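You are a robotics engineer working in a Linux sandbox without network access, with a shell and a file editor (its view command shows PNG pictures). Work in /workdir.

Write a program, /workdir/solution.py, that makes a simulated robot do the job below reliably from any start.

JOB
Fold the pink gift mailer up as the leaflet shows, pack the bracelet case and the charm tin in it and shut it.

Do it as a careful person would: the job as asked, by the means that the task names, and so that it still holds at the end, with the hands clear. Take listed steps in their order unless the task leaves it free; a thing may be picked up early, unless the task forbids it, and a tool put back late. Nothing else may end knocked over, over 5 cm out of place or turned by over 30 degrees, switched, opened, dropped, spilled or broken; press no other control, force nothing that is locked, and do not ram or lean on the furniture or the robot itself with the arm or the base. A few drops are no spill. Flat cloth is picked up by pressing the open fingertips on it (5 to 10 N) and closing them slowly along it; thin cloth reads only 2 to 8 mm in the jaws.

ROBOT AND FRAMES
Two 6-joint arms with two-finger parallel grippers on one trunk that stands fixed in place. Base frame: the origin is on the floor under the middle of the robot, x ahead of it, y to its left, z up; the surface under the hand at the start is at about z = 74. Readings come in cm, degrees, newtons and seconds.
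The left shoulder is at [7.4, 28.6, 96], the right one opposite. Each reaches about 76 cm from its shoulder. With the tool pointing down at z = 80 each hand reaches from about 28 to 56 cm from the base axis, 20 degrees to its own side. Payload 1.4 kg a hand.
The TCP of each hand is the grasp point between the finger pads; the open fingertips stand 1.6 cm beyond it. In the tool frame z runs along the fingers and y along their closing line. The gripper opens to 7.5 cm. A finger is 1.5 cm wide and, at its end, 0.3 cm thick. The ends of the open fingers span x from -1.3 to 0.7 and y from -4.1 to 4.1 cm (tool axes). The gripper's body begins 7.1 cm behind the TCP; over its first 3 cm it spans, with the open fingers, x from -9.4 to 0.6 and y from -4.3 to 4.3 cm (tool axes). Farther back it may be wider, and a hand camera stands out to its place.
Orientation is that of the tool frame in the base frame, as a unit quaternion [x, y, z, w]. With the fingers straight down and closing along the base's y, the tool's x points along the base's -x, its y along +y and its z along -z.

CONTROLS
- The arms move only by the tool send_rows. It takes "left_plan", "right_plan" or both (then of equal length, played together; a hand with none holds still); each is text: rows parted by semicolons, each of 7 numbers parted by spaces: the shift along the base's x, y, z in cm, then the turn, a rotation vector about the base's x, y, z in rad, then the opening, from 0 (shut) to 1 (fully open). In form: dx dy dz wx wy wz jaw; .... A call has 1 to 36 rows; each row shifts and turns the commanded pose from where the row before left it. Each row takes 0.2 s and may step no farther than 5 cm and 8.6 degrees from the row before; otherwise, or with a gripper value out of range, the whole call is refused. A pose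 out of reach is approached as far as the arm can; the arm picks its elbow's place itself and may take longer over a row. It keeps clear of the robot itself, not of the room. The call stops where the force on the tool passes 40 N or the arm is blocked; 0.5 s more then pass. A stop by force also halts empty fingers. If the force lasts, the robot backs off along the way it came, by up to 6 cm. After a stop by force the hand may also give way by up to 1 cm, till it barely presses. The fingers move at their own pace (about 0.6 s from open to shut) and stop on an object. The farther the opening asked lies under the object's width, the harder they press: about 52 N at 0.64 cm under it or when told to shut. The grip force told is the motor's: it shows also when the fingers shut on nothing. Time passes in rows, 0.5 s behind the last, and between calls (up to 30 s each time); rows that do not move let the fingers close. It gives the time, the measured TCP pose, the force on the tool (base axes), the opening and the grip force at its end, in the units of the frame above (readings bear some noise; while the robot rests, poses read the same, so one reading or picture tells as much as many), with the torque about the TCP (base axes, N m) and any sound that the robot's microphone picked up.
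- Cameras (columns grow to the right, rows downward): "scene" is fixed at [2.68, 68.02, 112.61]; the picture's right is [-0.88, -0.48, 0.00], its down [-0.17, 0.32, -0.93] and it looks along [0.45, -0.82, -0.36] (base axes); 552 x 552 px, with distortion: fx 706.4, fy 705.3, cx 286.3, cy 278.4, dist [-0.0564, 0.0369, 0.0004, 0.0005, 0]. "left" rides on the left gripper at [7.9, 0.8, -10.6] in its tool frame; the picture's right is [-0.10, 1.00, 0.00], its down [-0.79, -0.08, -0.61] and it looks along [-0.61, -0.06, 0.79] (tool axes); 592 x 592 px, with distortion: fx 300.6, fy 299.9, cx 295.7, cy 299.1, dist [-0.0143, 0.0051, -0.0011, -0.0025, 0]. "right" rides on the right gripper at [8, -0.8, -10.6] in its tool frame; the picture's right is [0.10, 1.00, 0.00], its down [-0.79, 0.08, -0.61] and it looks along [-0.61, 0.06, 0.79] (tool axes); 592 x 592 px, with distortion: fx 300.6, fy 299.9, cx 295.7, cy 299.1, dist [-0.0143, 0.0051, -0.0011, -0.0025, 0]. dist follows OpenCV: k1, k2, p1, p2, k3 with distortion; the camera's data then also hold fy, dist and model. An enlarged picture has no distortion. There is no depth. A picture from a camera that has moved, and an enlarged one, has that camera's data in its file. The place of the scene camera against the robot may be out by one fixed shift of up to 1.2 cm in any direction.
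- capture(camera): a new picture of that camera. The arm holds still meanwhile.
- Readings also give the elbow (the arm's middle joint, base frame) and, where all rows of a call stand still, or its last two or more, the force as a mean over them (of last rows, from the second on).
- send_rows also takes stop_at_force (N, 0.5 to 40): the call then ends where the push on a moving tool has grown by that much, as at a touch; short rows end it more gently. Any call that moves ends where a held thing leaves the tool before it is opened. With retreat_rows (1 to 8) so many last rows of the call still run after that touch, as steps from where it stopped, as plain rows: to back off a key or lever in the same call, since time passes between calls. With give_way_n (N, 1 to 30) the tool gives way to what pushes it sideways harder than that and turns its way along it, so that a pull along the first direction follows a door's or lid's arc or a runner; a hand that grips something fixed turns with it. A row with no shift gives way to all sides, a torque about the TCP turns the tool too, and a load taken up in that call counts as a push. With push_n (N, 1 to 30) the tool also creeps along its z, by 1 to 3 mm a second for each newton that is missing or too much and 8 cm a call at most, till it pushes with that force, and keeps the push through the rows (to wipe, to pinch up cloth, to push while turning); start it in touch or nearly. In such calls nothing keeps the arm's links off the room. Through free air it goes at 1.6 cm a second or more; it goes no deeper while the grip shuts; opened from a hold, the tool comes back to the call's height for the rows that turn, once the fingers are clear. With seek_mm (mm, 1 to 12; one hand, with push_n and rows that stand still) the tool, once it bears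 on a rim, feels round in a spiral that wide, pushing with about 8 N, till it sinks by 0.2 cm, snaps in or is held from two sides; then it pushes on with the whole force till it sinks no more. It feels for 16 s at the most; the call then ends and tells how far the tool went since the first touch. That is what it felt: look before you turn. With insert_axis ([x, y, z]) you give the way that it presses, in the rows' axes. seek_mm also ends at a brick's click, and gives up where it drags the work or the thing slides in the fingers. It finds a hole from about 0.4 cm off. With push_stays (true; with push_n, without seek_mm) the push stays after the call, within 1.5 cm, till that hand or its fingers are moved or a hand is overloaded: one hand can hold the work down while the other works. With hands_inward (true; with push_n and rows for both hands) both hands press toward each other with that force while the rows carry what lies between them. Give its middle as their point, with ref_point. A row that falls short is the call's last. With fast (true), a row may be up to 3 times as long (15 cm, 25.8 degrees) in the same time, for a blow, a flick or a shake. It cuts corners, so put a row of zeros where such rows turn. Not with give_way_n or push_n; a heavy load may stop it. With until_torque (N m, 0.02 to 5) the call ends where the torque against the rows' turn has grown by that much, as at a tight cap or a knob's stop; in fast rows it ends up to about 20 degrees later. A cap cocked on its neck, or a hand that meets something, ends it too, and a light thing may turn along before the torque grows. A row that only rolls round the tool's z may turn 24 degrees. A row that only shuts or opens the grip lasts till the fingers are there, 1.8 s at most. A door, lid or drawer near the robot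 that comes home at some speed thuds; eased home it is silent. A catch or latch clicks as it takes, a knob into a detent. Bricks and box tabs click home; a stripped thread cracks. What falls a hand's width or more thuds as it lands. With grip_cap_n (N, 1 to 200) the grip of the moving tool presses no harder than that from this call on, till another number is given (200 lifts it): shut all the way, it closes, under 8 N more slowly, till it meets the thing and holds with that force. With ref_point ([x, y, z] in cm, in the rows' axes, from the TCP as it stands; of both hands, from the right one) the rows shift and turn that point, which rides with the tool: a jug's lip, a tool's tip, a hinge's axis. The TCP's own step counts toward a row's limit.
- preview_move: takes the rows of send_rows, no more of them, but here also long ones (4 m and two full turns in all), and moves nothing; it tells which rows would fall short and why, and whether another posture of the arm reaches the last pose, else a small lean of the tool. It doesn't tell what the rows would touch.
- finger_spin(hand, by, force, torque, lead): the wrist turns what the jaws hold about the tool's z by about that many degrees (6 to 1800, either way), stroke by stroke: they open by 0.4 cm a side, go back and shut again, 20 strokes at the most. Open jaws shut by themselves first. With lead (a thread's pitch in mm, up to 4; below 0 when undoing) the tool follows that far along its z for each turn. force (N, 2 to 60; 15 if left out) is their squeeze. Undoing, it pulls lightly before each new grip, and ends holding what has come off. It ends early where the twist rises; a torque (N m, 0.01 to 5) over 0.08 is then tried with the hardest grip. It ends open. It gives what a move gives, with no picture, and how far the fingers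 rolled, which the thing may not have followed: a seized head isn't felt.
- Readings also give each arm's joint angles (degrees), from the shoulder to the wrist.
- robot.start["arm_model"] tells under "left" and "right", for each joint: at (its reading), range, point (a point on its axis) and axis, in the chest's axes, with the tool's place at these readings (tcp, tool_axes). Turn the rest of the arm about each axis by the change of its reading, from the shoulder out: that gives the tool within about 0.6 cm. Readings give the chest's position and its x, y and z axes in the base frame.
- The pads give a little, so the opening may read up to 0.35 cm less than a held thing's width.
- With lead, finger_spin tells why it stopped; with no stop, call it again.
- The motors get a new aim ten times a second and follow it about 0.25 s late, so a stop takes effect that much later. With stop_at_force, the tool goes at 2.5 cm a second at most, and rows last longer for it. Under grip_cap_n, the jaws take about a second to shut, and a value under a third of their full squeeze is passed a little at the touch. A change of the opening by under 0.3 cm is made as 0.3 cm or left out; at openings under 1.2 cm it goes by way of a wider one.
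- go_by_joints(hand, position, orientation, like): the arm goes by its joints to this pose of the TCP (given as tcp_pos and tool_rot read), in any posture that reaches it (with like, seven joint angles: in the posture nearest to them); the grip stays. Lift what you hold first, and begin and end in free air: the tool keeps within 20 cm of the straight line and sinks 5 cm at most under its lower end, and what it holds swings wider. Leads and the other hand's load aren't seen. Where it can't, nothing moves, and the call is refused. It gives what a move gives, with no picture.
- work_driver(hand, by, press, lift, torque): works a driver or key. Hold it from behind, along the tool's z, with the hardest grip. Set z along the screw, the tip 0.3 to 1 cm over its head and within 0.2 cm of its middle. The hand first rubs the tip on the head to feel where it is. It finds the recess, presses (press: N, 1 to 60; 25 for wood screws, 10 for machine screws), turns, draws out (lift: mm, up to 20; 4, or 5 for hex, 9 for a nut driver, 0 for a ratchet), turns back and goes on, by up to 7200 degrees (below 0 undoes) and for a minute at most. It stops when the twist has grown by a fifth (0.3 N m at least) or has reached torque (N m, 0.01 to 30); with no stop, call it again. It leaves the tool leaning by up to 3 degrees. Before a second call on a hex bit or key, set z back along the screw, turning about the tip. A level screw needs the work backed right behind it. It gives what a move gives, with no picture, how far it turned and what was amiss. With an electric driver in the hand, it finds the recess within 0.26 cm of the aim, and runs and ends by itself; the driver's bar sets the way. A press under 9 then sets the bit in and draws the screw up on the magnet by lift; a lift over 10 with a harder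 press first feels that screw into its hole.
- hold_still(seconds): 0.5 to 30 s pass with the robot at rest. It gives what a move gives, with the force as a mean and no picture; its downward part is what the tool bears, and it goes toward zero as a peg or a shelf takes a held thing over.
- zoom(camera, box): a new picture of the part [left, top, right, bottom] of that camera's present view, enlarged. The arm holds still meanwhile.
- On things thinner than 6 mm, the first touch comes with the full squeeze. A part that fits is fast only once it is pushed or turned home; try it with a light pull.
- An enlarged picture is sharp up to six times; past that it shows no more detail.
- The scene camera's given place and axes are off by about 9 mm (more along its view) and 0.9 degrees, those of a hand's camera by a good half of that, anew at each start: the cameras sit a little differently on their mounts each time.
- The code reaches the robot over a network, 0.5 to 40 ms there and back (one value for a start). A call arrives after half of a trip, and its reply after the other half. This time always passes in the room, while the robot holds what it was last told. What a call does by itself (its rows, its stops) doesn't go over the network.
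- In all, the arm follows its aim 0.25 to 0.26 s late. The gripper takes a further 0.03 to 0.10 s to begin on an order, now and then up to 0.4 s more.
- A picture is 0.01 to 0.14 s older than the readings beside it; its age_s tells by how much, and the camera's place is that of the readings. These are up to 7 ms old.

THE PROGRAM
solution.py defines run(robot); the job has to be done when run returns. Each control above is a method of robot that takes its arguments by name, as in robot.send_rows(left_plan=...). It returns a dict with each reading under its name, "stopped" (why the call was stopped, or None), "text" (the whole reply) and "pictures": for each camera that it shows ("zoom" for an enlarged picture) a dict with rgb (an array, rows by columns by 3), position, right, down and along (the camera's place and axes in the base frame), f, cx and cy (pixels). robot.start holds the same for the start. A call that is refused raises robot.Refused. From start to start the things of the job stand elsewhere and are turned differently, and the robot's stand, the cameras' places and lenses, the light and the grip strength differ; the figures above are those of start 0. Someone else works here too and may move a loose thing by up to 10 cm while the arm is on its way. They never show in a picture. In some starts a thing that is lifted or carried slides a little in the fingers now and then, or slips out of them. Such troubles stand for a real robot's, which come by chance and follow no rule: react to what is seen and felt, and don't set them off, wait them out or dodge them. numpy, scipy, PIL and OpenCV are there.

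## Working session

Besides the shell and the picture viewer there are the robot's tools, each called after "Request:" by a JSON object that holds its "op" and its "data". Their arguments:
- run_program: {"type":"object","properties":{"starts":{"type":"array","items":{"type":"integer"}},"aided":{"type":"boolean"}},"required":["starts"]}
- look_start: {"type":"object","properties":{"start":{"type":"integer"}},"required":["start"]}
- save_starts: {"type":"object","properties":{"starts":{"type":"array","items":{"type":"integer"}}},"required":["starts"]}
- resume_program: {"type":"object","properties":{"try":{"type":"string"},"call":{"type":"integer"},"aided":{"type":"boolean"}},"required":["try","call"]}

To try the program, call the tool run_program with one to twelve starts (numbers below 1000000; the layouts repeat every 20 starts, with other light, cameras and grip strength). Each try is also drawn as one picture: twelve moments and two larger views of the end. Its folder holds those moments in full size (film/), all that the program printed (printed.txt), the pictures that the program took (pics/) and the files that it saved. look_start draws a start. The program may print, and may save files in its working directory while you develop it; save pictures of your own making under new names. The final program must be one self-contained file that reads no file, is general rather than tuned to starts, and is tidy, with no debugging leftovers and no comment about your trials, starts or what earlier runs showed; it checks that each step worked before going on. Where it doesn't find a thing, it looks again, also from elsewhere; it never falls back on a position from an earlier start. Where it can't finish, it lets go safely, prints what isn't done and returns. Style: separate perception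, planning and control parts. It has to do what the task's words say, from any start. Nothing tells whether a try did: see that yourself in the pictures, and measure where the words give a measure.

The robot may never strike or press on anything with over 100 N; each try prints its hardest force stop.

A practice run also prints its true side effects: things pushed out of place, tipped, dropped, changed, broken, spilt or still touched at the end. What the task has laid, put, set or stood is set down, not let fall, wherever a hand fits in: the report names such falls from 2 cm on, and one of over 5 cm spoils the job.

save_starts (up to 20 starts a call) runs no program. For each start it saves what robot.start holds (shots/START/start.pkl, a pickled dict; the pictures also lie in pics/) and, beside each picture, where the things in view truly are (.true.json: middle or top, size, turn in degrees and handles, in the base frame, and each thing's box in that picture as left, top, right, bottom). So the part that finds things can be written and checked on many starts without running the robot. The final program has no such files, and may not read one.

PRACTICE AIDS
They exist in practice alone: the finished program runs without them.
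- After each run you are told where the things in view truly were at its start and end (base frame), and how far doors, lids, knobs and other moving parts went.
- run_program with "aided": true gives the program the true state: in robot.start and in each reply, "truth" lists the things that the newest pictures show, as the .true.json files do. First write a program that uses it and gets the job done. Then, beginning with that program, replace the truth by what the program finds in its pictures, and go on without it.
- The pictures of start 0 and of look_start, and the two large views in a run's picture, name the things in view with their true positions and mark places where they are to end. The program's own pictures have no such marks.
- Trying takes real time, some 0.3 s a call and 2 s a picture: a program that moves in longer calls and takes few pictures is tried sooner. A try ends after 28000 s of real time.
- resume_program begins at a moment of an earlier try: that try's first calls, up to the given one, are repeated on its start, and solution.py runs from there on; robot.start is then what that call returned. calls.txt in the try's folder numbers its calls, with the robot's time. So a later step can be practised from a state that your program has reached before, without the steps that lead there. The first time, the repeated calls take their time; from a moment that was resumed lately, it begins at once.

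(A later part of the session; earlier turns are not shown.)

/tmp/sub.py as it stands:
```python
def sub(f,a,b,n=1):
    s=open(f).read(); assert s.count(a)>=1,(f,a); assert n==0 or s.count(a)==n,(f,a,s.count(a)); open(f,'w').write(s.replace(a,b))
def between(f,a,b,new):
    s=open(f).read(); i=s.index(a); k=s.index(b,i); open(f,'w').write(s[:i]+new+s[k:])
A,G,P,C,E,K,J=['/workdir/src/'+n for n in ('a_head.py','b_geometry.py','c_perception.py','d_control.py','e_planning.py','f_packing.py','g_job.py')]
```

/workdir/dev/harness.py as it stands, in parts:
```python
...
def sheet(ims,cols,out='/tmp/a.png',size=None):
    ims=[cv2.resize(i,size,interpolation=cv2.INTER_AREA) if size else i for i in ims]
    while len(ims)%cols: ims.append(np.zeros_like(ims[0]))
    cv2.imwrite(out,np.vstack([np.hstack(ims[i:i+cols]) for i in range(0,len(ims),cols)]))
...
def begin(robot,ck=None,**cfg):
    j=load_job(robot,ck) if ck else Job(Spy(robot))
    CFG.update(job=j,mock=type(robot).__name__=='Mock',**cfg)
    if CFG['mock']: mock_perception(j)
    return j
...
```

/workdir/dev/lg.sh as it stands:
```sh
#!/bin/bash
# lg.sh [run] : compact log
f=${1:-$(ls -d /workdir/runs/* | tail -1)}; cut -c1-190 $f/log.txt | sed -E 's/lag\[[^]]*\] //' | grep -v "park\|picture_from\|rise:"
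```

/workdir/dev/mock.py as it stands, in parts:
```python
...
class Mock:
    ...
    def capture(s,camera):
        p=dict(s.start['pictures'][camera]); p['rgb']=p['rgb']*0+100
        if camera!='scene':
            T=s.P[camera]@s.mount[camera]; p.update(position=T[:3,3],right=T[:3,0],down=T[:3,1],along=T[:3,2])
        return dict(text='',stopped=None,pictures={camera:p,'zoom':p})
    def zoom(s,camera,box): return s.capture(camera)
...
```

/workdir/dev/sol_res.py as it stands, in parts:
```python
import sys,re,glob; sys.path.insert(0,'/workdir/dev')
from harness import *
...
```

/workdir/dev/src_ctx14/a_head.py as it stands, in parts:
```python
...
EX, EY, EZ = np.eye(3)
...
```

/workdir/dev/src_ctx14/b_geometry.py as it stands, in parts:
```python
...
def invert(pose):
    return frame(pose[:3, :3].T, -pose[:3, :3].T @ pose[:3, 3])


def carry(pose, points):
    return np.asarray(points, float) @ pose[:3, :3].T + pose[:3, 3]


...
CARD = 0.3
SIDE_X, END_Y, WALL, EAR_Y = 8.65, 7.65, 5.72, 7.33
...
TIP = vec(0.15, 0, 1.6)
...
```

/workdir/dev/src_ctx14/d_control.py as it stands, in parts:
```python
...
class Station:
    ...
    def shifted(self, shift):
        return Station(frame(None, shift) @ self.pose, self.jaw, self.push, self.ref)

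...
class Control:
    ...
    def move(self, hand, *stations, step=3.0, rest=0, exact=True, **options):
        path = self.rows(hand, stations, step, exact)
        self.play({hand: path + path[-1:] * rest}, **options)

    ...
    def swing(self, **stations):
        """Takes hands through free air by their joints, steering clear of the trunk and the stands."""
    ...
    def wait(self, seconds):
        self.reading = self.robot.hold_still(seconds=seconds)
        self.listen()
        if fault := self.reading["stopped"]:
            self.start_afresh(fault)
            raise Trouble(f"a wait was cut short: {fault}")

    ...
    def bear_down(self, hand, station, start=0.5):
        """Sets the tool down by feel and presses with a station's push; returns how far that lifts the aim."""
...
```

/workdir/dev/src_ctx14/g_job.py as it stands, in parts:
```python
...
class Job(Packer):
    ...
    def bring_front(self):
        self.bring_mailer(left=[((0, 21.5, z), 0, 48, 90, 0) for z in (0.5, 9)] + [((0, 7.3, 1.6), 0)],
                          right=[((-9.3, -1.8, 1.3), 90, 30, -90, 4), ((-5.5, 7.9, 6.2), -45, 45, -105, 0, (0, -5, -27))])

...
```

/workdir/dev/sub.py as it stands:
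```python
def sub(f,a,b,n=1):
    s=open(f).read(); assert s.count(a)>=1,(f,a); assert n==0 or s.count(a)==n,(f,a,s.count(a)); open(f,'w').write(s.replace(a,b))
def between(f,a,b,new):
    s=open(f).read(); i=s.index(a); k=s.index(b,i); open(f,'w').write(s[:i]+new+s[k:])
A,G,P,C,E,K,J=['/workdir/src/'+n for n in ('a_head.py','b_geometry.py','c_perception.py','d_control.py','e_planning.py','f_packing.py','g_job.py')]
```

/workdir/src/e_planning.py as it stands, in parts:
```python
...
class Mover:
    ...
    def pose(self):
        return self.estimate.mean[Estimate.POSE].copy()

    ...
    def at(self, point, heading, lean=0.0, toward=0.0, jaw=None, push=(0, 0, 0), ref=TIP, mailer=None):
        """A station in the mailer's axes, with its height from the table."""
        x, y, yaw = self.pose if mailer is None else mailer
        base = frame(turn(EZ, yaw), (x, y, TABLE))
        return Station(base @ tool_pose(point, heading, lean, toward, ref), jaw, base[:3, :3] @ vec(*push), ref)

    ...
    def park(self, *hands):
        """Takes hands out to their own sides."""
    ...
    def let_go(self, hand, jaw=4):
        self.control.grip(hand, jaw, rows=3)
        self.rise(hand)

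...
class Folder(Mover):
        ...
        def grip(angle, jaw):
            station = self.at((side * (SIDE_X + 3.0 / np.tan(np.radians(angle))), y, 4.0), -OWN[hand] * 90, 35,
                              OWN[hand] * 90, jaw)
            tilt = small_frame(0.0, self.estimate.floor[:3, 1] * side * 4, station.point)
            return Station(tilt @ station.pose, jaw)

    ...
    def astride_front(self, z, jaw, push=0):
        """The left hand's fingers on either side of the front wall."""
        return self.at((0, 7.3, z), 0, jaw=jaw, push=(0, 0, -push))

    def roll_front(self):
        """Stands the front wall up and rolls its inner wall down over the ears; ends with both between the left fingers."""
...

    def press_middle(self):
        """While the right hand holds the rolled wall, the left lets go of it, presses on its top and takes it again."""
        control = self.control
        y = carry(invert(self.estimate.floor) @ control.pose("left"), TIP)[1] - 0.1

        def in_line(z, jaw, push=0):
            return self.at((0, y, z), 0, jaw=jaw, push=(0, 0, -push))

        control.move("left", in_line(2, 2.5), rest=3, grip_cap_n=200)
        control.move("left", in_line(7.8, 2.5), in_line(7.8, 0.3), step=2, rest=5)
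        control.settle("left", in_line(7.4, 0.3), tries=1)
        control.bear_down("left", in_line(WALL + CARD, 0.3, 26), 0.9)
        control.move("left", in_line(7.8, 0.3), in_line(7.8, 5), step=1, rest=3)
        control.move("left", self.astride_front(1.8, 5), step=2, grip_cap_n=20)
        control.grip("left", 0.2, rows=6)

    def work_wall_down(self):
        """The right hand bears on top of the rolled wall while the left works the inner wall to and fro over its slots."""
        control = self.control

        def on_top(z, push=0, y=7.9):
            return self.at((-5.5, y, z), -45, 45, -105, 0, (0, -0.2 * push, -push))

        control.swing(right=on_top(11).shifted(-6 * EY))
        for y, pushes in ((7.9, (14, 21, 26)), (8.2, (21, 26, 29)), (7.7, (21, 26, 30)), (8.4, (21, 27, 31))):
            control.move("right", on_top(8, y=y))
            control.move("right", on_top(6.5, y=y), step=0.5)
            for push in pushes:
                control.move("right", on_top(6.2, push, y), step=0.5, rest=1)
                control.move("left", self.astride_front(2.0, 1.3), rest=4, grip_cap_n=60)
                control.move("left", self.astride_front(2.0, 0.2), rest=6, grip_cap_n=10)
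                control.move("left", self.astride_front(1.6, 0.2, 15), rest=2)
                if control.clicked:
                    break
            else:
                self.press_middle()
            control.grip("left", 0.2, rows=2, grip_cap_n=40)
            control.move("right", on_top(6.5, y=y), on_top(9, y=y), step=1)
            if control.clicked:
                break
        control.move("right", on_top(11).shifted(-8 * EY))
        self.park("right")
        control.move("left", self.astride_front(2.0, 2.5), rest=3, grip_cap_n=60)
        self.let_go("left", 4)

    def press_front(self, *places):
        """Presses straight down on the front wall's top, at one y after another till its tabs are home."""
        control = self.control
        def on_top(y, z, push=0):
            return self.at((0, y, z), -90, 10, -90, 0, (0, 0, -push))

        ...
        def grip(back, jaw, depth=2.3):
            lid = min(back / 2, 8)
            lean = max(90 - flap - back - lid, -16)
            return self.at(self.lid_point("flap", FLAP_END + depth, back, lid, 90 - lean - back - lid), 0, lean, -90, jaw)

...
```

Request:
{"op": "resume_program", "data": {"try": "077_start151", "call": 531, "aided": true}}

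```text
start 151: the program ran to its end; ended at 1086 s after 115 calls; force stops 0; side effects: none; picture: runs/078_start151/film.png
truly, at the start (base frame, cm): pink gift mailer middle [32.3, -1.7, 74.1], turned 168.0 degrees; bracelet case middle [36.0, -46.5, 74.9], turned 1.0 degrees; pink gift mailer inside top [32.3, -1.9, 74.3], turned 168.0 degrees; charm tin middle [25.7, 30.0, 74.8], turned -16.0 degrees; pink gift mailer front wall middle [34.4, 8.6, 74.1], turned to -0.0 degrees (shut 90.0, open 0.0); pink gift mailer wall top middle [35.1, 11.7, 74.1], turned to -0.0 degrees (shut 90.0, open 0.0); pink gift mailer inner wall middle [35.7, 14.8, 74.1], turned to -0.0 degrees (shut 90.0, open 0.0); pink gift mailer right front ear middle [23.1, 10.7, 74.1], turned to -0.0 degrees (shut 90.0, open 0.0); pink gift mailer lid middle [28.1, -21.8, 74.1], turned to 0.0 degrees (shut 90.0, open 0.0); pink gift mailer left lid wing middle [38.2, -24.3, 74.1], turned to 0.0 degrees (shut 90.0, open 0.0); pink gift mailer left front ear middle [45.7, 6.0, 74.1], turned to -0.0 degrees (shut 90.0, open 0.0); pink gift mailer right side middle [21.0, 0.6, 74.1], turned to -0.0 degrees (shut 90.0, open 0.0); pink gift mailer lid flap middle [26.2, -31.2, 74.1], turned to 0.0 degrees (shut 90.0, open 0.0); pink gift mailer back wall middle [30.2, -12.0, 74.1], turned to -0.0 degrees (shut 90.0, open 0.0); pink gift mailer left side middle [43.6, -4.1, 74.1], turned to -0.0 degrees (shut 90.0, open 0.0); pink gift mailer left back ear middle [41.5, -14.1, 74.1], turned to 0.0 degrees (shut 90.0, open 0.0)
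truly, at the end (base frame, cm): pink gift mailer middle [37.2, 11.7, 74.2], turned -178.0 degrees; bracelet case middle [36.0, -46.5, 74.9], turned 1.0 degrees; pink gift mailer inside top [37.2, 11.5, 74.3], turned -178.0 degrees; charm tin middle [25.5, 37.8, 74.8], turned -16.0 degrees; pink gift mailer right back ear middle [31.7, 4.1, 77.0], turned to 89.5 degrees (shut 90.0, open 0.0); pink gift mailer wall top middle [36.9, 19.0, 79.9], turned to 88.8 degrees (shut 90.0, open 0.0); pink gift mailer left back ear middle [43.2, 4.8, 77.0], turned to 93.9 degrees (shut 90.0, open 0.0); pink gift mailer right side middle [28.5, 11.4, 77.0], turned to 89.2 degrees (shut 90.0, open 0.0); pink gift mailer left side middle [45.9, 12.0, 77.0], turned to 89.2 degrees (shut 90.0, open 0.0); pink gift mailer inner wall middle [36.9, 18.7, 77.1], turned to 90.5 degrees (shut 90.0, open 0.0); pink gift mailer back wall middle [37.6, 1.2, 74.1], turned to -0.0 degrees (shut 90.0, open 0.0); pink gift mailer front wall middle [36.9, 19.4, 77.0], turned to 89.5 degrees (shut 90.0, open 0.0); pink gift mailer right front ear middle [31.2, 18.8, 77.0], turned to 89.6 degrees (shut 90.0, open 0.0); pink gift mailer left front ear middle [42.7, 19.2, 77.0], turned to 89.6 degrees (shut 90.0, open 0.0); pink gift mailer lid middle [38.0, -8.8, 74.1], turned to 0.0 degrees (shut 90.0, open 0.0); pink gift mailer right lid wing middle [27.6, -9.5, 74.2], turned to 0.3 degrees (shut 90.0, open 0.0)
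truly, parts that move: pink gift mailer front wall turns from 90 (shut) to 0 (open) degrees: -0 at the start, -0.2 to 90.5 on the way, 89.5 at the end; pink gift mailer wall top turns from 90 (shut) to 0 (open) degrees: -0 at the start, -0 to 90.1 on the way, 88.8 at the end; pink gift mailer inner wall turns from 90 (shut) to 0 (open) degrees: -0 at the start, -0.2 to 125.6 on the way, 90.5 at the end; pink gift mailer right front ear turns from 90 (shut) to 0 (open) degrees: -0 at the start, -8 to 164.4 on the way, 89.6 at the end; pink gift mailer lid turns from 90 (shut) to 0 (open) degrees: 0 at the start, -0.2 to 0.2 on the way, 0 at the end; pink gift mailer left lid wing turns from 90 (shut) to 0 (open) degrees: 0 at the start, 0 to 0.7 on the way, 0.5 at the end; pink gift mailer left front ear turns from 90 (shut) to 0 (open) degrees: -0 at the start, -14.5 to 144.1 on the way, 89.6 at the end; pink gift mailer right side turns from 90 (shut) to 0 (open) degrees: -0 at the start, -0 to 138.6 on the way, 89.2 at the end
```

```bash
cd /workdir; dev/lg.sh | awk '/work_wall_down/{f=1} f' | cut -c1-150
```

```text
  #592 work_wall_down:464  r[-5.8 1.5 10.4] F[3. 4. -2.] | R=60 I=120 fS=88
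  #593 work_wall_down:466  r[-5.9 7.8 8.1] F[-3. -5. 2.] | 
  #594 work_wall_down:467  r[-5.7 7.9 6.6] F[2. -1. 3.] | 
  #595 work_wall_down:469  r[-5.7 7.7 5.9] F[-3. -3. 19.] box 37.1 11.8 74.2 y1 t1 | 
  #596 work_wall_down:470  l[-0.2 7.4 2.2] F[0. -1. 2.] w1.26 g1 box 37.1 11.8 74.2 y1 t0 | R=62 I=112
  #597 work_wall_down:471  l[-0.2 7.5 2.2] F[3. -1. 0.] w0.89 g24 | R=65 I=115 nS=88
  #598 work_wall_down:472  l[-0.3 7.6 1.9] F[-0. 0. 26.] w0.89 g25 | R=66 I=114
  #599 work_wall_down:469  r[-5.9 7.4 5.3] F[-3. -2. 22.] | R=68 I=112
  #600 work_wall_down:470  l[0. 7.5 1.9] F[2. -1. -3.] w1.26 g0 | R=70 I=108
  #601 work_wall_down:471  l[-0. 7.5 1.9] F[-3. 1. -0.] w1.07 g6 | 
  #602 work_wall_down:472  l[-0. 7.5 1.4] F[0. -0. 12.] w1.07 g7 | 
  #603 work_wall_down:469  r[-6. 7.2 4.8] F[-0. 4. 21.] | 
  #604 work_wall_down:470  l[-0.1 7.5 2. ] F[0. 0. -1.] w1.29 g0 | R=69 I=110
  #605 work_wall_down:471  l[-0.1 7.5 2. ] F[-4. 1. 0.] w0.89 g23 box 37.1 11.8 74.1 y2 t0 | R=71 I=109
  #606 work_wall_down:472  l[-0.1 7.6 1.7] F[3. -1. 21.] w0.89 g22 | R=73 I=107
  #607 press_middle:449  l[-0. 7.8 1.9] F[-0. -1. -3.] w2.48 g0 | R=74 I=105
  #608 press_middle:450  l[-0. 7.8 7.7] F[0. -1. -3.] w0.37 g0 | 
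  #609 press_middle:451  l[-0.1 7.6 7.5] F[-1. 0. 2.] w0.37 g0 | 
  #610 press_middle:452  l[-0.1 7.8 7.2] F[-1. 1. 2.] w0.37 g0 | R=75 I=104
  #611 press_middle:452  l[-0.1 7.8 6.9] F[1. 0. 2.] w0.37 g0 | 
  #612 press_middle:452  l[-0.1 7.8 6.6] F[1. -0. 3.] w0.37 g0 | 
  #613 press_middle:452  l[-0.1 7.8 6.4] F[-1. -0. 4.] w0.37 g0 | 
  #614 press_middle:452  l[-0.1 7.8 6.1] F[-1. -0. 2.] w0.37 g0 | 
  #615 press_middle:452  l[-0.1 7.8 5.9] F[-4. 1. 10.] w0.37 g0 | R=76 I=103
  TEXT 616 heard: click, click
  #616 press_middle:452  l[-0.1 7.9 5.8] F[2. -0. 24.] w0.41 g0 | R=79 I=100
  #617 press_middle:453  l[0. 7.8 7.8] F[1. -1. -2.] w4.96 g0 | 
  #618 press_middle:454  l[-0.2 7.7 2.1] F[1. 1. 1.] w4.96 g0 | 
  #619 press_middle:455  l[0. 7.4 1.9] F[-4. 1. 2.] w0.89 g28 | I=102
  #620 work_wall_down:477  l[0. 7.4 1.9] F[-2. 0. 2.] w0.89 g36 | 
  #621 work_wall_down:478  r[-5.6 8. 8.9] F[0. -0. -4.] | 
  #622 work_wall_down:481  r[-5.4 -0.2 10.6] F[3. 3. -2.] | 
  #625 work_wall_down:483  l[-0.1 7.5 1.9] F[4. -2. -2.] w2.48 g0 | R=78
  #626 let_go:140  l[-0.2 7.5 1.9] F[5. -2. -3.] w3.96 g0 | 
  #628 come_over:120  l[-0.3 7.6 9.1] F[3. -2. 0.] | 
  #629 press_front:495  l[-0.4 7.8 7.8] F[0. 0. 2.] | 
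  #630 press_front:496  l[-0.3 7.8 7.4] F[-0. 0. 3.] | 
  #631 press_front:496  l[-0.3 7.8 7.1] F[-2. 0. 1.] | 
  #632 press_front:496  l[-0.3 7.8 6.9] F[-0. -0. 2.] | 
  #633 press_front:496  l[-0.3 7.7 6.6] F[0. 1. 3.] | 
  #634 press_front:496  l[-0.4 7.8 6.3] F[-1. -0. 2.] | 
  #635 press_front:496  l[-0.3 7.8 6.1] F[-1. -0. 6.] | 
  #636 press_front:496  l[-0.3 8. 6. ] F[-1. -0. 11.] box 37.2 11.7 74.3 y2 t1 | B=-1
  #637 press_front:496  l[-0.5 7.8 5.8] F[2. -1. 23.] box 37.2 11.7 74.2 y2 t0 | R=82 I=98 B=-0
  #638 press_front:496  l[-0.5 7.8 5.7] F[0. 0. 26.] | R=85 I=96 fS=89
  #640 press_front:499  l[-0.3 7.8 7.4] F[1. -0. -2.] | F=90 R=89 I=90 nS=89
LOOK #646 right ok pose[37.1 11.8  1.2] err[-0.1  0.1 -0.8] R=89(-3.2) I=90(+3.1) fBE=94(+2.9) nBE=90(+1.3)
STEP #646 fold the far wing  t=1086 [37.1 11.8  1.2]
```

```bash
cd /workdir; cat > /tmp/e.py <<'EOF'
import sys; sys.path.insert(0,'/workdir/dev')
from sub import *
between(E,'    def press_middle(self):','    def work_wall_down(self):','''    def press_middle(self):
        """While the right hand holds the rolled wall, the left lets go of it and presses on its top."""
        control = self.control

        def left_y():
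            return carry(invert(self.estimate.floor) @ control.pose("left"), TIP)[1]

        def finger(z, jaw, push=0):
            return self.at((0, y, z), 0, jaw=jaw, push=(0, 0, -push))

        y = wall = left_y() - 0.1
        control.move("left", finger(2, 2.5), rest=3, grip_cap_n=200)
        control.move("left", finger(7.8, 2.5), finger(7.8, 0.3), finger(7.2, 0.3), step=2, rest=4)
        y += wall - left_y()
        control.bear_down("left", finger(WALL + CARD, 0.3, 28), 0.6)
        control.wait(1)
        control.move("left", finger(7.8, 0.3), step=1)

''')
sub(E,'''                control.move("left", self.astride_front(1.6, 0.2, 15), rest=2)
                if control.clicked:
                    break
            else:
                self.press_middle()
            control.grip("left", 0.2, rows=2, grip_cap_n=40)
            control.move("right", on_top(6.5, y=y), on_top(9, y=y), step=1)
            if control.clicked:
                break
        control.move("right", on_top(11).shifted(-8 * EY))
        self.park("right")
        control.move("left", self.astride_front(2.0, 2.5), rest=3, grip_cap_n=60)
        self.let_go("left", 4)
''','''                control.move("left", self.astride_front(1.6, 0.2, 15), rest=2)
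                if control.clicked:
                    break
            else:
                self.press_middle()
                control.move("left", self.astride_front(7.8, 5), rest=3)
                control.move("left", self.astride_front(1.8, 5), step=2)
            control.grip("left", 0.2, grip_cap_n=40)
            control.move("right", on_top(6.5, y=y), on_top(9, y=y), step=1)
            if control.clicked:
                break
        control.move("right", on_top(11).shifted(-8 * EY))
        self.park("right")
        control.move("left", self.astride_front(2.0, 2.5), rest=3, grip_cap_n=60)
        self.let_go("left", 4)
''')
EOF
python /tmp/e.py; cat > dev/lock.sh <<'EOF'
#!/bin/bash
cd /workdir; for d in "$@"; do echo "== $d: $(awk '/STEP.*roll the front/{f=1} /STEP.*(wing|ear)/{f=0} f' $d/log.txt | grep -E "work_wall_down|press_middle|press_front|click|let_go|STEP|STOP.*force|TROUBLE" | sed -E 's/.*TEXT.*click.*/CLICK/; s/^STEP.*/STEP/; s/^TROUBLE.*/TROUBLE/; s/^ *STOP.*/STOP/; s/^ *#[0-9]+ ([a-z_]+):[0-9]+.* R=([0-9]+).*/\1:\2/; /^ *#/d' | sed 's/work_wall_down:/w/; s/press_middle:/m/; s/press_front:/p/; s/let_go:/g/' | tr '\n' ' ')"; done
EOF
chmod +x dev/lock.sh
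```

```text
(no output)
```

Request:
{"op": "resume_program", "data": {"try": "077_start142", "call": 451, "aided": true}}

```text
start 142: the program ran to its end; ended at 906 s after 81 calls; force stops 0; side effects: none; picture: runs/079_start142/film.png
truly, at the start (base frame, cm): pink gift mailer middle [33.1, -1.0, 74.1], turned -155.0 degrees; bracelet case middle [47.1, -41.9, 74.9], turned -172.0 degrees; pink gift mailer inside top [33.2, -1.2, 74.3], turned -155.0 degrees; charm tin middle [32.8, 29.1, 74.8], turned -162.0 degrees; pink gift mailer front wall middle [28.7, 8.5, 74.1], turned to 0.0 degrees (shut 90.0, open 0.0); pink gift mailer wall top middle [27.3, 11.4, 74.2], turned to -0.0 degrees (shut 90.0, open 0.0); pink gift mailer inner wall middle [26.0, 14.2, 74.2], turned to -0.0 degrees (shut 90.0, open 0.0); pink gift mailer left front ear middle [39.2, 13.1, 74.2], turned to -0.0 degrees (shut 90.0, open 0.0); pink gift mailer right lid wing middle [32.6, -24.3, 74.2], turned to 0.0 degrees (shut 90.0, open 0.0); pink gift mailer lid middle [41.9, -19.6, 74.2], turned to 0.0 degrees (shut 90.0, open 0.0); pink gift mailer back wall middle [37.6, -10.6, 74.1], turned to 0.0 degrees (shut 90.0, open 0.0); pink gift mailer right back ear middle [27.1, -15.2, 74.1], turned to 0.0 degrees (shut 90.0, open 0.0); pink gift mailer left side middle [43.6, 3.9, 74.1], turned to -0.0 degrees (shut 90.0, open 0.0); pink gift mailer lid flap middle [45.9, -28.2, 74.2], turned to 0.0 degrees (shut 90.0, open 0.0); pink gift mailer right front ear middle [18.4, 3.3, 74.1], turned to -0.0 degrees (shut 90.0, open 0.0); pink gift mailer left lid wing middle [51.4, -15.5, 74.2], turned to -0.0 degrees (shut 90.0, open 0.0)
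truly, at the end (base frame, cm): pink gift mailer middle [37.4, 5.1, 74.2], turned -179.0 degrees; bracelet case middle [47.1, -41.9, 74.9], turned -172.0 degrees; pink gift mailer inside top [37.4, 5.0, 74.3], turned -179.0 degrees; charm tin middle [32.9, 33.8, 74.8], turned -162.0 degrees; pink gift mailer right back ear middle [31.8, -2.3, 77.0], turned to 89.4 degrees (shut 90.0, open 0.0); pink gift mailer wall top middle [37.4, 12.5, 79.9], turned to 86.2 degrees (shut 90.0, open 0.0); pink gift mailer left back ear middle [43.3, -1.8, 77.0], turned to 95.7 degrees (shut 90.0, open 0.0); pink gift mailer right side middle [28.7, 5.1, 77.0], turned to 89.1 degrees (shut 90.0, open 0.0); pink gift mailer left side middle [46.1, 5.2, 77.0], turned to 89.1 degrees (shut 90.0, open 0.0); pink gift mailer inner wall middle [37.4, 12.1, 77.1], turned to 93.0 degrees (shut 90.0, open 0.0); pink gift mailer front wall middle [37.3, 12.8, 77.0], turned to 89.5 degrees (shut 90.0, open 0.0); pink gift mailer back wall middle [37.5, -5.4, 74.1], turned to -0.0 degrees (shut 90.0, open 0.0); pink gift mailer right front ear middle [31.6, 12.4, 77.0], turned to 89.6 degrees (shut 90.0, open 0.0); pink gift mailer left front ear middle [43.1, 12.6, 77.0], turned to 89.6 degrees (shut 90.0, open 0.0); pink gift mailer lid middle [37.6, -15.4, 74.1], turned to 0.0 degrees (shut 90.0, open 0.0); pink gift mailer right lid wing middle [27.3, -15.8, 74.2], turned to 0.2 degrees (shut 90.0, open 0.0)
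truly, parts that move: pink gift mailer front wall turns from 90 (shut) to 0 (open) degrees: 0 at the start, -0.2 to 90.5 on the way, 89.5 at the end; pink gift mailer wall top turns from 90 (shut) to 0 (open) degrees: -0 at the start, -0 to 86.9 on the way, 86.2 at the end; pink gift mailer inner wall turns from 90 (shut) to 0 (open) degrees: -0 at the start, -0.8 to 119.3 on the way, 93 at the end; pink gift mailer left front ear turns from 90 (shut) to 0 (open) degrees: -0 at the start, -11.4 to 146.2 on the way, 89.6 at the end; pink gift mailer right lid wing turns from 90 (shut) to 0 (open) degrees: 0 at the start, 0 to 0.2 on the way, 0.2 at the end; pink gift mailer lid turns from 90 (shut) to 0 (open) degrees: 0 at the start, -0.4 to 0.1 on the way, 0 at the end; pink gift mailer back wall turns from 90 (shut) to 0 (open) degrees: 0 at the start, -0.8 to 0.4 on the way, -0 at the end; pink gift mailer right back ear turns from 90 (shut) to 0 (open) degrees: 0 at the start, -5.9 to 164.5 on the way, 89.4 at the end
```

Request:
{"op": "resume_program", "data": {"try": "075_start128", "call": 385, "aided": true}}

```text
start 128: the program ran to its end; ended at 804 s after 68 calls; force stops 0; side effects: none; picture: runs/080_start128/film.png
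truly, at the start (base frame, cm): pink gift mailer middle [40.2, -0.7, 74.1], turned 165.0 degrees; bracelet case middle [47.4, -38.5, 74.9], turned -92.0 degrees; pink gift mailer inside top [40.2, -0.9, 74.3], turned 165.0 degrees; charm tin middle [50.2, 30.3, 74.8], turned 99.0 degrees; pink gift mailer right front ear middle [31.7, 12.1, 74.1], turned to -0.0 degrees (shut 90.0, open 0.0); pink gift mailer right side middle [29.1, 2.2, 74.1], turned to -0.0 degrees (shut 90.0, open 0.0); pink gift mailer front wall middle [42.9, 9.4, 74.1], turned to -0.0 degrees (shut 90.0, open 0.0); pink gift mailer wall top middle [43.7, 12.5, 74.1], turned to -0.0 degrees (shut 90.0, open 0.0); pink gift mailer inner wall middle [44.5, 15.6, 74.1], turned to -0.0 degrees (shut 90.0, open 0.0); pink gift mailer back wall middle [37.5, -10.9, 74.1], turned to -0.0 degrees (shut 90.0, open 0.0); pink gift mailer right back ear middle [26.5, -7.7, 74.1], turned to 0.0 degrees (shut 90.0, open 0.0); pink gift mailer right lid wing middle [24.9, -18.3, 74.1], turned to 0.0 degrees (shut 90.0, open 0.0); pink gift mailer lid middle [35.0, -20.6, 74.1], turned to 0.0 degrees (shut 90.0, open 0.0); pink gift mailer lid flap middle [32.6, -29.8, 74.1], turned to 0.0 degrees (shut 90.0, open 0.0); pink gift mailer left lid wing middle [44.9, -23.5, 74.1], turned to 0.0 degrees (shut 90.0, open 0.0); pink gift mailer left back ear middle [48.7, -13.6, 74.1], turned to 0.0 degrees (shut 90.0, open 0.0)
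truly, at the end (base frame, cm): pink gift mailer middle [42.7, 6.8, 74.2], turned -178.0 degrees; bracelet case middle [47.4, -38.5, 74.9], turned -92.0 degrees; pink gift mailer inside top [42.7, 6.6, 74.3], turned -178.0 degrees; charm tin middle [50.2, 30.3, 74.8], turned 99.0 degrees; pink gift mailer right back ear middle [37.2, -0.7, 77.0], turned to 91.3 degrees (shut 90.0, open 0.0); pink gift mailer left back ear middle [48.7, -0.3, 77.0], turned to 91.2 degrees (shut 90.0, open 0.0); pink gift mailer wall top middle [42.5, 14.1, 79.9], turned to 89.1 degrees (shut 90.0, open 0.0); pink gift mailer right side middle [34.0, 6.5, 77.0], turned to 89.2 degrees (shut 90.0, open 0.0); pink gift mailer left side middle [51.4, 7.0, 77.0], turned to 89.2 degrees (shut 90.0, open 0.0); pink gift mailer inner wall middle [42.5, 13.7, 77.0], turned to 90.2 degrees (shut 90.0, open 0.0); pink gift mailer back wall middle [43.0, -3.8, 74.1], turned to -0.0 degrees (shut 90.0, open 0.0); pink gift mailer front wall middle [42.5, 14.4, 77.0], turned to 89.5 degrees (shut 90.0, open 0.0); pink gift mailer right front ear middle [36.8, 13.9, 77.0], turned to 89.6 degrees (shut 90.0, open 0.0); pink gift mailer left front ear middle [48.3, 14.3, 77.0], turned to 89.6 degrees (shut 90.0, open 0.0); pink gift mailer lid middle [43.3, -13.8, 74.1], turned to 0.0 degrees (shut 90.0, open 0.0); pink gift mailer right lid wing middle [33.0, -14.4, 74.2], turned to 0.3 degrees (shut 90.0, open 0.0)
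truly, parts that move: pink gift mailer right front ear turns from 90 (shut) to 0 (open) degrees: -0 at the start, -11.9 to 160.5 on the way, 89.6 at the end; pink gift mailer right side turns from 90 (shut) to 0 (open) degrees: -0 at the start, -0 to 140.5 on the way, 89.2 at the end; pink gift mailer front wall turns from 90 (shut) to 0 (open) degrees: -0 at the start, -0.2 to 90.5 on the way, 89.5 at the end; pink gift mailer wall top turns from 90 (shut) to 0 (open) degrees: -0 at the start, -0 to 90.3 on the way, 89.1 at the end; pink gift mailer inner wall turns from 90 (shut) to 0 (open) degrees: -0 at the start, -0.3 to 123.1 on the way, 90.2 at the end; pink gift mailer back wall turns from 90 (shut) to 0 (open) degrees: -0 at the start, -1.8 to 0.3 on the way, -0 at the end; pink gift mailer right back ear turns from 90 (shut) to 0 (open) degrees: 0 at the start, -11.9 to 166.5 on the way, 91.3 at the end; pink gift mailer right lid wing turns from 90 (shut) to 0 (open) degrees: 0 at the start, 0 to 0.4 on the way, 0.3 at the end
```

Request:
{"op": "resume_program", "data": {"try": "075_start124", "call": 401, "aided": true}}

```text
start 124: the program ran to its end; ended at 791 s after 55 calls; force stops 1, the hardest at 40 N; side effects: gift mailer front is still touched; gift mailer roll is still touched; gift mailer inner is still touched; gift mailer right side is still touched; picture: runs/081_start124/film.png
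truly, at the start (base frame, cm): pink gift mailer middle [45.8, 0.4, 74.1], turned 177.0 degrees; bracelet case middle [65.1, -44.0, 74.9], turned 55.0 degrees; pink gift mailer inside top [45.8, 0.2, 74.3], turned 177.0 degrees; charm tin middle [39.6, 29.4, 74.8], turned -91.0 degrees; pink gift mailer right front ear middle [34.8, 11.2, 74.2], turned to 0.0 degrees (shut 90.0, open 0.0); pink gift mailer right side middle [34.3, 1.0, 74.1], turned to 0.0 degrees (shut 90.0, open 0.0); pink gift mailer front wall middle [46.3, 10.9, 74.1], turned to -0.0 degrees (shut 90.0, open 0.0); pink gift mailer wall top middle [46.5, 14.1, 74.2], turned to -0.0 degrees (shut 90.0, open 0.0); pink gift mailer inner wall middle [46.6, 17.2, 74.2], turned to -0.0 degrees (shut 90.0, open 0.0); pink gift mailer right back ear middle [33.8, -9.3, 74.1], turned to 0.0 degrees (shut 90.0, open 0.0); pink gift mailer lid flap middle [44.3, -29.6, 74.1], turned to -0.0 degrees (shut 90.0, open 0.0); pink gift mailer right lid wing middle [34.4, -19.9, 74.1], turned to 0.0 degrees (shut 90.0, open 0.0); pink gift mailer back wall middle [45.3, -10.1, 74.1], turned to -0.0 degrees (shut 90.0, open 0.0); pink gift mailer lid middle [44.8, -20.1, 74.1], turned to 0.0 degrees (shut 90.0, open 0.0); pink gift mailer left front ear middle [57.8, 10.1, 74.2], turned to 0.0 degrees (shut 90.0, open 0.0); pink gift mailer left side middle [57.3, -0.2, 74.1], turned to 0.0 degrees (shut 90.0, open 0.0)
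truly, at the end (base frame, cm): pink gift mailer middle [40.3, -1.6, 78.4], turned -167.0 degrees; bracelet case middle [65.1, -44.0, 74.9], turned 55.0 degrees; charm tin middle [39.8, 35.0, 74.8], turned -91.0 degrees; pink gift mailer front wall middle [38.7, 6.4, 79.6], turned to 89.5 degrees (shut 90.0, open 0.0); pink gift mailer inner wall middle [38.8, 5.8, 79.8], turned to 94.0 degrees (shut 90.0, open 0.0); pink gift mailer wall top middle [39.1, 6.8, 82.4], turned to 86.5 degrees (shut 90.0, open 0.0); pink gift mailer right front ear middle [33.3, 4.7, 80.8], turned to 89.6 degrees (shut 90.0, open 0.0); pink gift mailer left front ear middle [44.2, 7.4, 78.6], turned to 89.6 degrees (shut 90.0, open 0.0); pink gift mailer right side middle [32.4, -2.8, 82.9], turned to 89.1 degrees (shut 90.0, open 0.0); pink gift mailer left side middle [49.0, 1.1, 79.5], turned to 89.1 degrees (shut 90.0, open 0.0); pink gift mailer right back ear middle [37.1, -8.9, 83.8], turned to 93.1 degrees (shut 90.0, open 0.0); pink gift mailer back wall middle [43.1, -11.5, 80.5], turned to -1.8 degrees (shut 90.0, open 0.0); pink gift mailer lid middle [45.7, -21.0, 82.2], turned to -0.5 degrees (shut 90.0, open 0.0); pink gift mailer right lid wing middle [35.9, -23.7, 84.3], turned to 0.2 degrees (shut 90.0, open 0.0); pink gift mailer left lid wing middle [55.7, -18.9, 80.2], turned to 0.2 degrees (shut 90.0, open 0.0); mailer leaflet middle [70.0, -11.0, 87.3], turned -101.0 degrees
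truly, parts that move: pink gift mailer right front ear turns from 90 (shut) to 0 (open) degrees: 0 at the start, -11.3 to 165.6 on the way, 89.6 at the end; pink gift mailer right side turns from 90 (shut) to 0 (open) degrees: 0 at the start, 0 to 140.1 on the way, 89.1 at the end; pink gift mailer front wall turns from 90 (shut) to 0 (open) degrees: -0 at the start, -0.2 to 90.8 on the way, 89.5 at the end; pink gift mailer wall top turns from 90 (shut) to 0 (open) degrees: -0 at the start, -0 to 86.5 on the way, 86.5 at the end; pink gift mailer inner wall turns from 90 (shut) to 0 (open) degrees: -0 at the start, -0.2 to 121.8 on the way, 94 at the end; pink gift mailer right back ear turns from 90 (shut) to 0 (open) degrees: 0 at the start, -11.3 to 167.2 on the way, 93.1 at the end; pink gift mailer lid flap turns from 90 (shut) to 0 (open) degrees: -0 at the start, -0 to 0.1 on the way, 0.1 at the end; pink gift mailer right lid wing turns from 90 (shut) to 0 (open) degrees: 0 at the start, 0 to 0.2 on the way, 0.2 at the end
Backing off: a move was cut short: stopped in row 1 (right hand): the force on the tool passed its limit at 40 N (the readings are from after the stop); the commanded pose is now the measured one.
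```

```bash
cd /workdir; dev/lock.sh runs/079* runs/08*
```

```text
== runs/079_start142: STEP w68 w70 w71 w73 w77 w78 CLICK m79 m81 w80 w79 p80 p82 p83 p86 
== runs/080_start128: STEP w61 w62 w64 w77 w80 CLICK w81 p82 p83 p85 p87 p89 
== runs/081_start124: STEP w60 w61 w62 w64 w68 w71 w73 w74 m75 m77 CLICK m82 m86 STOP TROUBLE 
```

```bash
cd /workdir; dev/lg.sh runs/081_start124 | awk '/work_wall_down/{f=1} f' | cut -c1-170 | tail -32
```

```text
  #426 work_wall_down:466  r[-5.5 1.7 10.8] F[1. 1. 3.] | R=60 I=120
  #427 work_wall_down:468  r[-6. 7.7 8. ] F[-4. -4. 3.] | 
  #428 work_wall_down:469  r[-5.8 7.8 6.6] F[-2. -2. 3.] | 
  #429 work_wall_down:471  r[-5.7 7.6 5.8] F[-2. -1. 18.] | 
  #430 work_wall_down:472  l[0. 7.2 1.8] F[3. -2. 1.] w1.27 g1 | R=61 I=114
  #431 work_wall_down:473  l[0. 7.3 1.8] F[-4. 1. -0.] w0.86 g24 | R=62 I=117 nS=88
  #432 work_wall_down:474  l[0. 7.4 1.5] F[-3. 1. 20.] w0.86 g24 | 
  #433 work_wall_down:471  r[-5.7 7.4 5.3] F[-1. 3. 22.] | R=64 I=116
  #434 work_wall_down:472  l[0. 7.2 1.6] F[1. -1. -3.] w1.27 g1 | R=68 I=108
  #435 work_wall_down:473  l[0. 7.3 1.6] F[-1. 0. -0.] w0.88 g24 box 40.2 5.9 74.1 y-2 t0 | R=71 I=109 fS=88
  #436 work_wall_down:474  l[0.1 7.4 1.3] F[2. -1. 15.] w0.88 g24 | 
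  #437 work_wall_down:471  r[-5.8 7.2 4.8] F[2. 6. 21.] | 
  #438 work_wall_down:472  l[0. 7.3 1.6] F[5. -2. -3.] w1.27 g0 | R=73 I=106
  #439 work_wall_down:473  l[-0. 7.3 1.6] F[-5. 1. -0.] w0.92 g9 | 
  #440 work_wall_down:474  l[0. 7.4 1.2] F[-0. -0. 12.] w0.94 g8 | R=74
  #441 press_middle:452  l[0. 7.4 1.5] F[3. -1. -3.] w2.51 g0 | I=105
  #442 press_middle:453  l[-0.1 7.5 7.1] F[2. -1. 1.] w0.23 g0 | 
  #443 press_middle:455  l[-0.1 7.3 6.7] F[-3. 1. 2.] w0.23 g0 | 
  #444 press_middle:455  l[-0. 7.3 6.4] F[-1. 1. 4.] w0.23 g0 | 
  #445 press_middle:455  l[-0.1 7.3 6.1] F[-0. -1. 4.] w0.23 g0 | R=75
  #446 press_middle:455  l[-0.1 7.3 6. ] F[1. 0. 8.] w0.22 g0 | I=103
  #447 press_middle:455  l[-0.1 7.3 5.9] F[-5. 2. 12.] w0.22 g0 | R=77 I=102
  TEXT 448 heard: click, click
  #448 press_middle:455  l[-0.2 7.4 5.6] F[1. 1. 27.] w0.23 g0 | R=82 I=98 nS=89
  #450 press_middle:457  l[0. 7.2 7.3] F[3. -1. -3.] w0.23 g0 | R=86 I=94
  #451 work_wall_down:479  l[0. 7.4 7.4] F[7. -3. -2.] w5.04 g0 | 
  #452 work_wall_down:480  l[-0.3 7.6 1.9] F[0. -1. 2.] w5.04 g0 | 
  #453 work_wall_down:481  l[-0.1 7.3 1.7] F[-1. -0. 2.] w0.88 g37 | 
  #454 work_wall_down:482  r[-6.2 7. 7.1] F[6. 9. -15.] box 39.4 4.8 74.7 y0 t3 | F=90 B=-1
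  #455 work_wall_down:485  r[-5.8 0.1 9.7] F[8. 26. -24.] box 40.8 -1.2 78.1 y13 t15 | 
  STOP 456 stopped in row 1 (right hand): the force on the tool passed its limit at 40 N (the reading [0.4, -7.0, 2.3] [-3.8, 3.8, 0.6]
```

View /workdir/runs/081_start124/film.png

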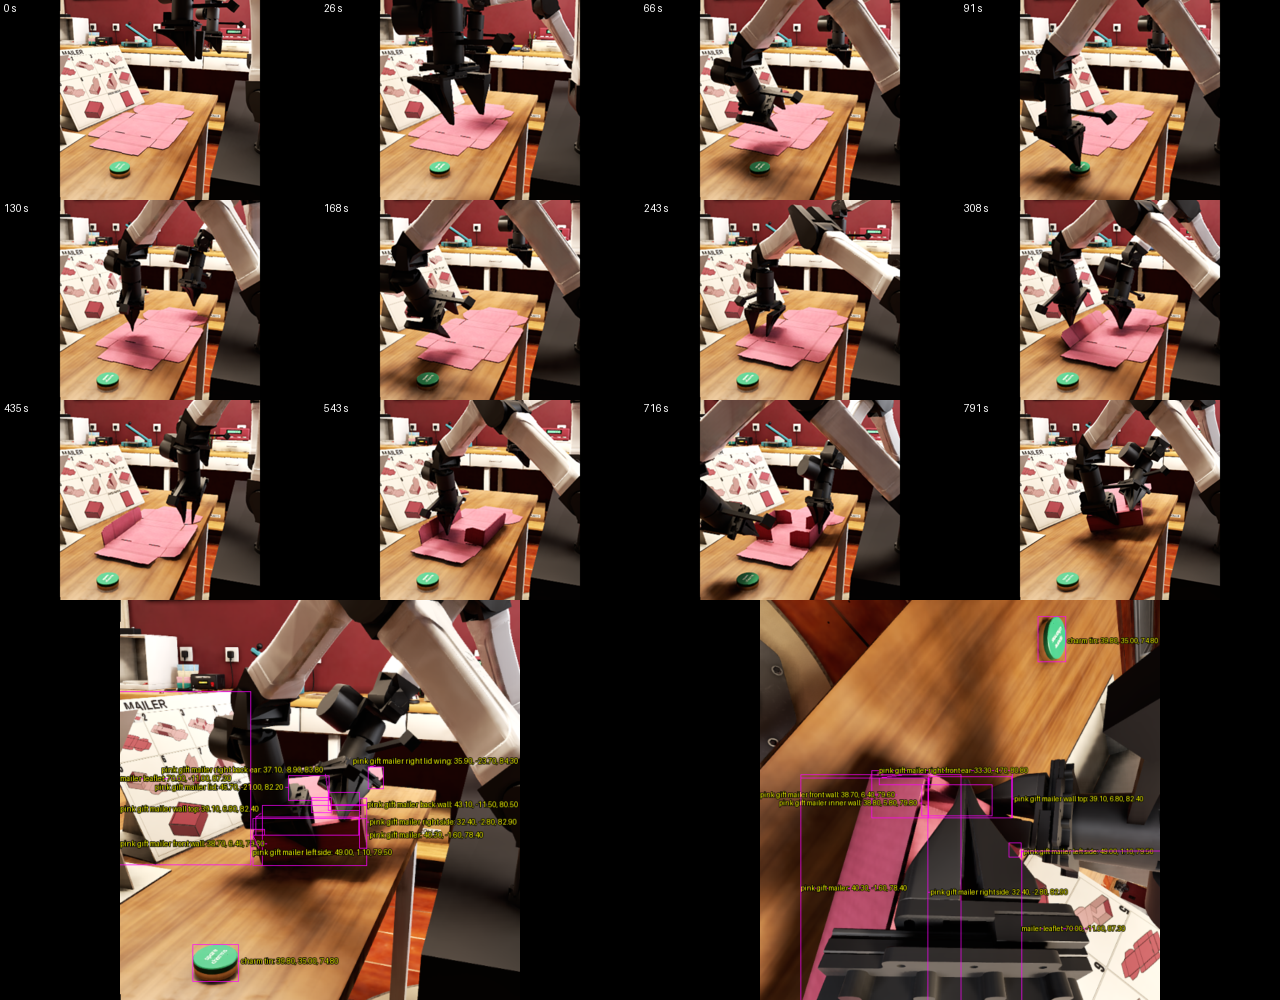

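```bash
cd /workdir; cat > solution.py <<'EOF'
import sys,re,glob; sys.path.insert(0,'/workdir/dev')
from harness import *
def snap(j,ims,point,size=5):
    r=j.control.robot.r; s=r.start['pictures'].get('scene') if 'pictures' in r.start else None
    s=s or r.capture(camera='scene')['pictures']['scene']
    d=point-np.array(s['position']); z=d@s['along']; u=s['cx']+s['f']*(d@s['right'])/z; v=s['cy']+s['f']*(d@s['down'])/z
    ims.append(r.zoom(camera='scene',box=[int(u-46),int(v-46),int(u+46),int(v+46)])['pictures']['zoom']['rgb'][...,::-1].copy())
def run(robot):
    j=begin(robot,'/workdir/runs/075_start124/ck_401.pkl',override=False); c=j.control
    j.bring_front(); j.roll_front(); ims=[]
    def on_top(z, push=0, y=7.9): return j.at((-5.5, y, z), -45, 45, -105, 0, (0, -0.2 * push, -push))
    c.swing(right=on_top(11).shifted(-6 * EY))
    c.move("right", on_top(8)); c.move("right", on_top(6.5), step=0.5)
    for push in (14,21,26):
        c.move("right", on_top(6.2, push), step=0.5, rest=1)
        c.move("left", j.astride_front(2.0, 1.3), rest=4, grip_cap_n=60)
        c.move("left", j.astride_front(2.0, 0.2), rest=6, grip_cap_n=10)
        c.move("left", j.astride_front(1.6, 0.2, 15), rest=2)
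        snap(j,ims,on_top(6).point)
    sheet(ims,3,'/tmp/a.png',(420,420))
EOF
```

```text
(no output)
```

Request:
{"op": "resume_program", "data": {"try": "075_start124", "call": 401, "aided": true}}

```text
start 124: the program ran to its end; ended at 768 s after 43 calls; force stops 0; side effects: gift mailer front is still touched; gift mailer roll is still touched; gift mailer inner is still touched; picture: runs/082_start124/film.png
truly, at the start (base frame, cm): pink gift mailer middle [45.8, 0.4, 74.1], turned 177.0 degrees; bracelet case middle [65.1, -44.0, 74.9], turned 55.0 degrees; pink gift mailer inside top [45.8, 0.2, 74.3], turned 177.0 degrees; charm tin middle [39.6, 29.4, 74.8], turned -91.0 degrees; pink gift mailer right front ear middle [34.8, 11.2, 74.2], turned to 0.0 degrees (shut 90.0, open 0.0); pink gift mailer right side middle [34.3, 1.0, 74.1], turned to 0.0 degrees (shut 90.0, open 0.0); pink gift mailer front wall middle [46.3, 10.9, 74.1], turned to -0.0 degrees (shut 90.0, open 0.0); pink gift mailer wall top middle [46.5, 14.1, 74.2], turned to -0.0 degrees (shut 90.0, open 0.0); pink gift mailer inner wall middle [46.6, 17.2, 74.2], turned to -0.0 degrees (shut 90.0, open 0.0); pink gift mailer right back ear middle [33.8, -9.3, 74.1], turned to 0.0 degrees (shut 90.0, open 0.0); pink gift mailer lid flap middle [44.3, -29.6, 74.1], turned to -0.0 degrees (shut 90.0, open 0.0); pink gift mailer right lid wing middle [34.4, -19.9, 74.1], turned to 0.0 degrees (shut 90.0, open 0.0); pink gift mailer back wall middle [45.3, -10.1, 74.1], turned to -0.0 degrees (shut 90.0, open 0.0); pink gift mailer lid middle [44.8, -20.1, 74.1], turned to 0.0 degrees (shut 90.0, open 0.0); pink gift mailer left front ear middle [57.8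, 10.1, 74.2], turned to 0.0 degrees (shut 90.0, open 0.0); pink gift mailer left side middle [57.3, -0.2, 74.1], turned to 0.0 degrees (shut 90.0, open 0.0)
truly, at the end (base frame, cm): pink gift mailer middle [40.4, 5.9, 74.1], turned 177.0 degrees; bracelet case middle [65.1, -44.0, 74.9], turned 55.0 degrees; pink gift mailer inside top [40.3, 5.8, 74.3], turned 177.0 degrees; charm tin middle [39.8, 35.0, 74.8], turned -91.0 degrees; pink gift mailer front wall middle [40.7, 13.6, 77.0], turned to 90.0 degrees (shut 90.0, open 0.0); pink gift mailer inner wall middle [40.7, 12.9, 77.3], turned to 108.5 degrees (shut 90.0, open 0.0); pink gift mailer wall top middle [40.7, 13.3, 80.0], turned to 69.6 degrees (shut 90.0, open 0.0); pink gift mailer right front ear middle [34.9, 13.5, 77.1], turned to 89.8 degrees (shut 90.0, open 0.0); pink gift mailer left front ear middle [46.5, 13.0, 77.1], turned to 89.7 degrees (shut 90.0, open 0.0); pink gift mailer right side middle [31.6, 6.3, 77.0], turned to 88.3 degrees (shut 90.0, open 0.0); pink gift mailer left side middle [49.1, 5.5, 77.0], turned to 88.3 degrees (shut 90.0, open 0.0); pink gift mailer right back ear middle [34.2, -0.9, 77.1], turned to 93.1 degrees (shut 90.0, open 0.0); pink gift mailer left back ear middle [45.8, -1.8, 77.1], turned to 87.6 degrees (shut 90.0, open 0.0); pink gift mailer back wall middle [39.9, -4.6, 74.2], turned to 0.0 degrees (shut 90.0, open 0.0); pink gift mailer lid middle [39.4, -14.6, 74.2], turned to -0.0 degrees (shut 90.0, open 0.0); pink gift mailer right lid wing middle [29.0, -14.4, 74.2], turned to 0.2 degrees (shut 90.0, open 0.0)
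truly, parts that move: pink gift mailer right front ear turns from 90 (shut) to 0 (open) degrees: 0 at the start, 0 to 100.4 on the way, 89.8 at the end; pink gift mailer right side turns from 90 (shut) to 0 (open) degrees: 0 at the start, 0 to 90 on the way, 88.3 at the end; pink gift mailer front wall turns from 90 (shut) to 0 (open) degrees: -0 at the start, -0 to 90.8 on the way, 90 at the end; pink gift mailer wall top turns from 90 (shut) to 0 (open) degrees: -0 at the start, -0 to 70.1 on the way, 69.6 at the end; pink gift mailer inner wall turns from 90 (shut) to 0 (open) degrees: -0 at the start, -0 to 121.8 on the way, 108.5 at the end; pink gift mailer right back ear turns from 90 (shut) to 0 (open) degrees: 0 at the start, 0 to 93.2 on the way, 93.1 at the end; pink gift mailer lid flap turns from 90 (shut) to 0 (open) degrees: -0 at the start, -0 to -0 on the way, -0 at the end; pink gift mailer right lid wing turns from 90 (shut) to 0 (open) degrees: 0 at the start, 0 to 0.2 on the way, 0.2 at the end
```

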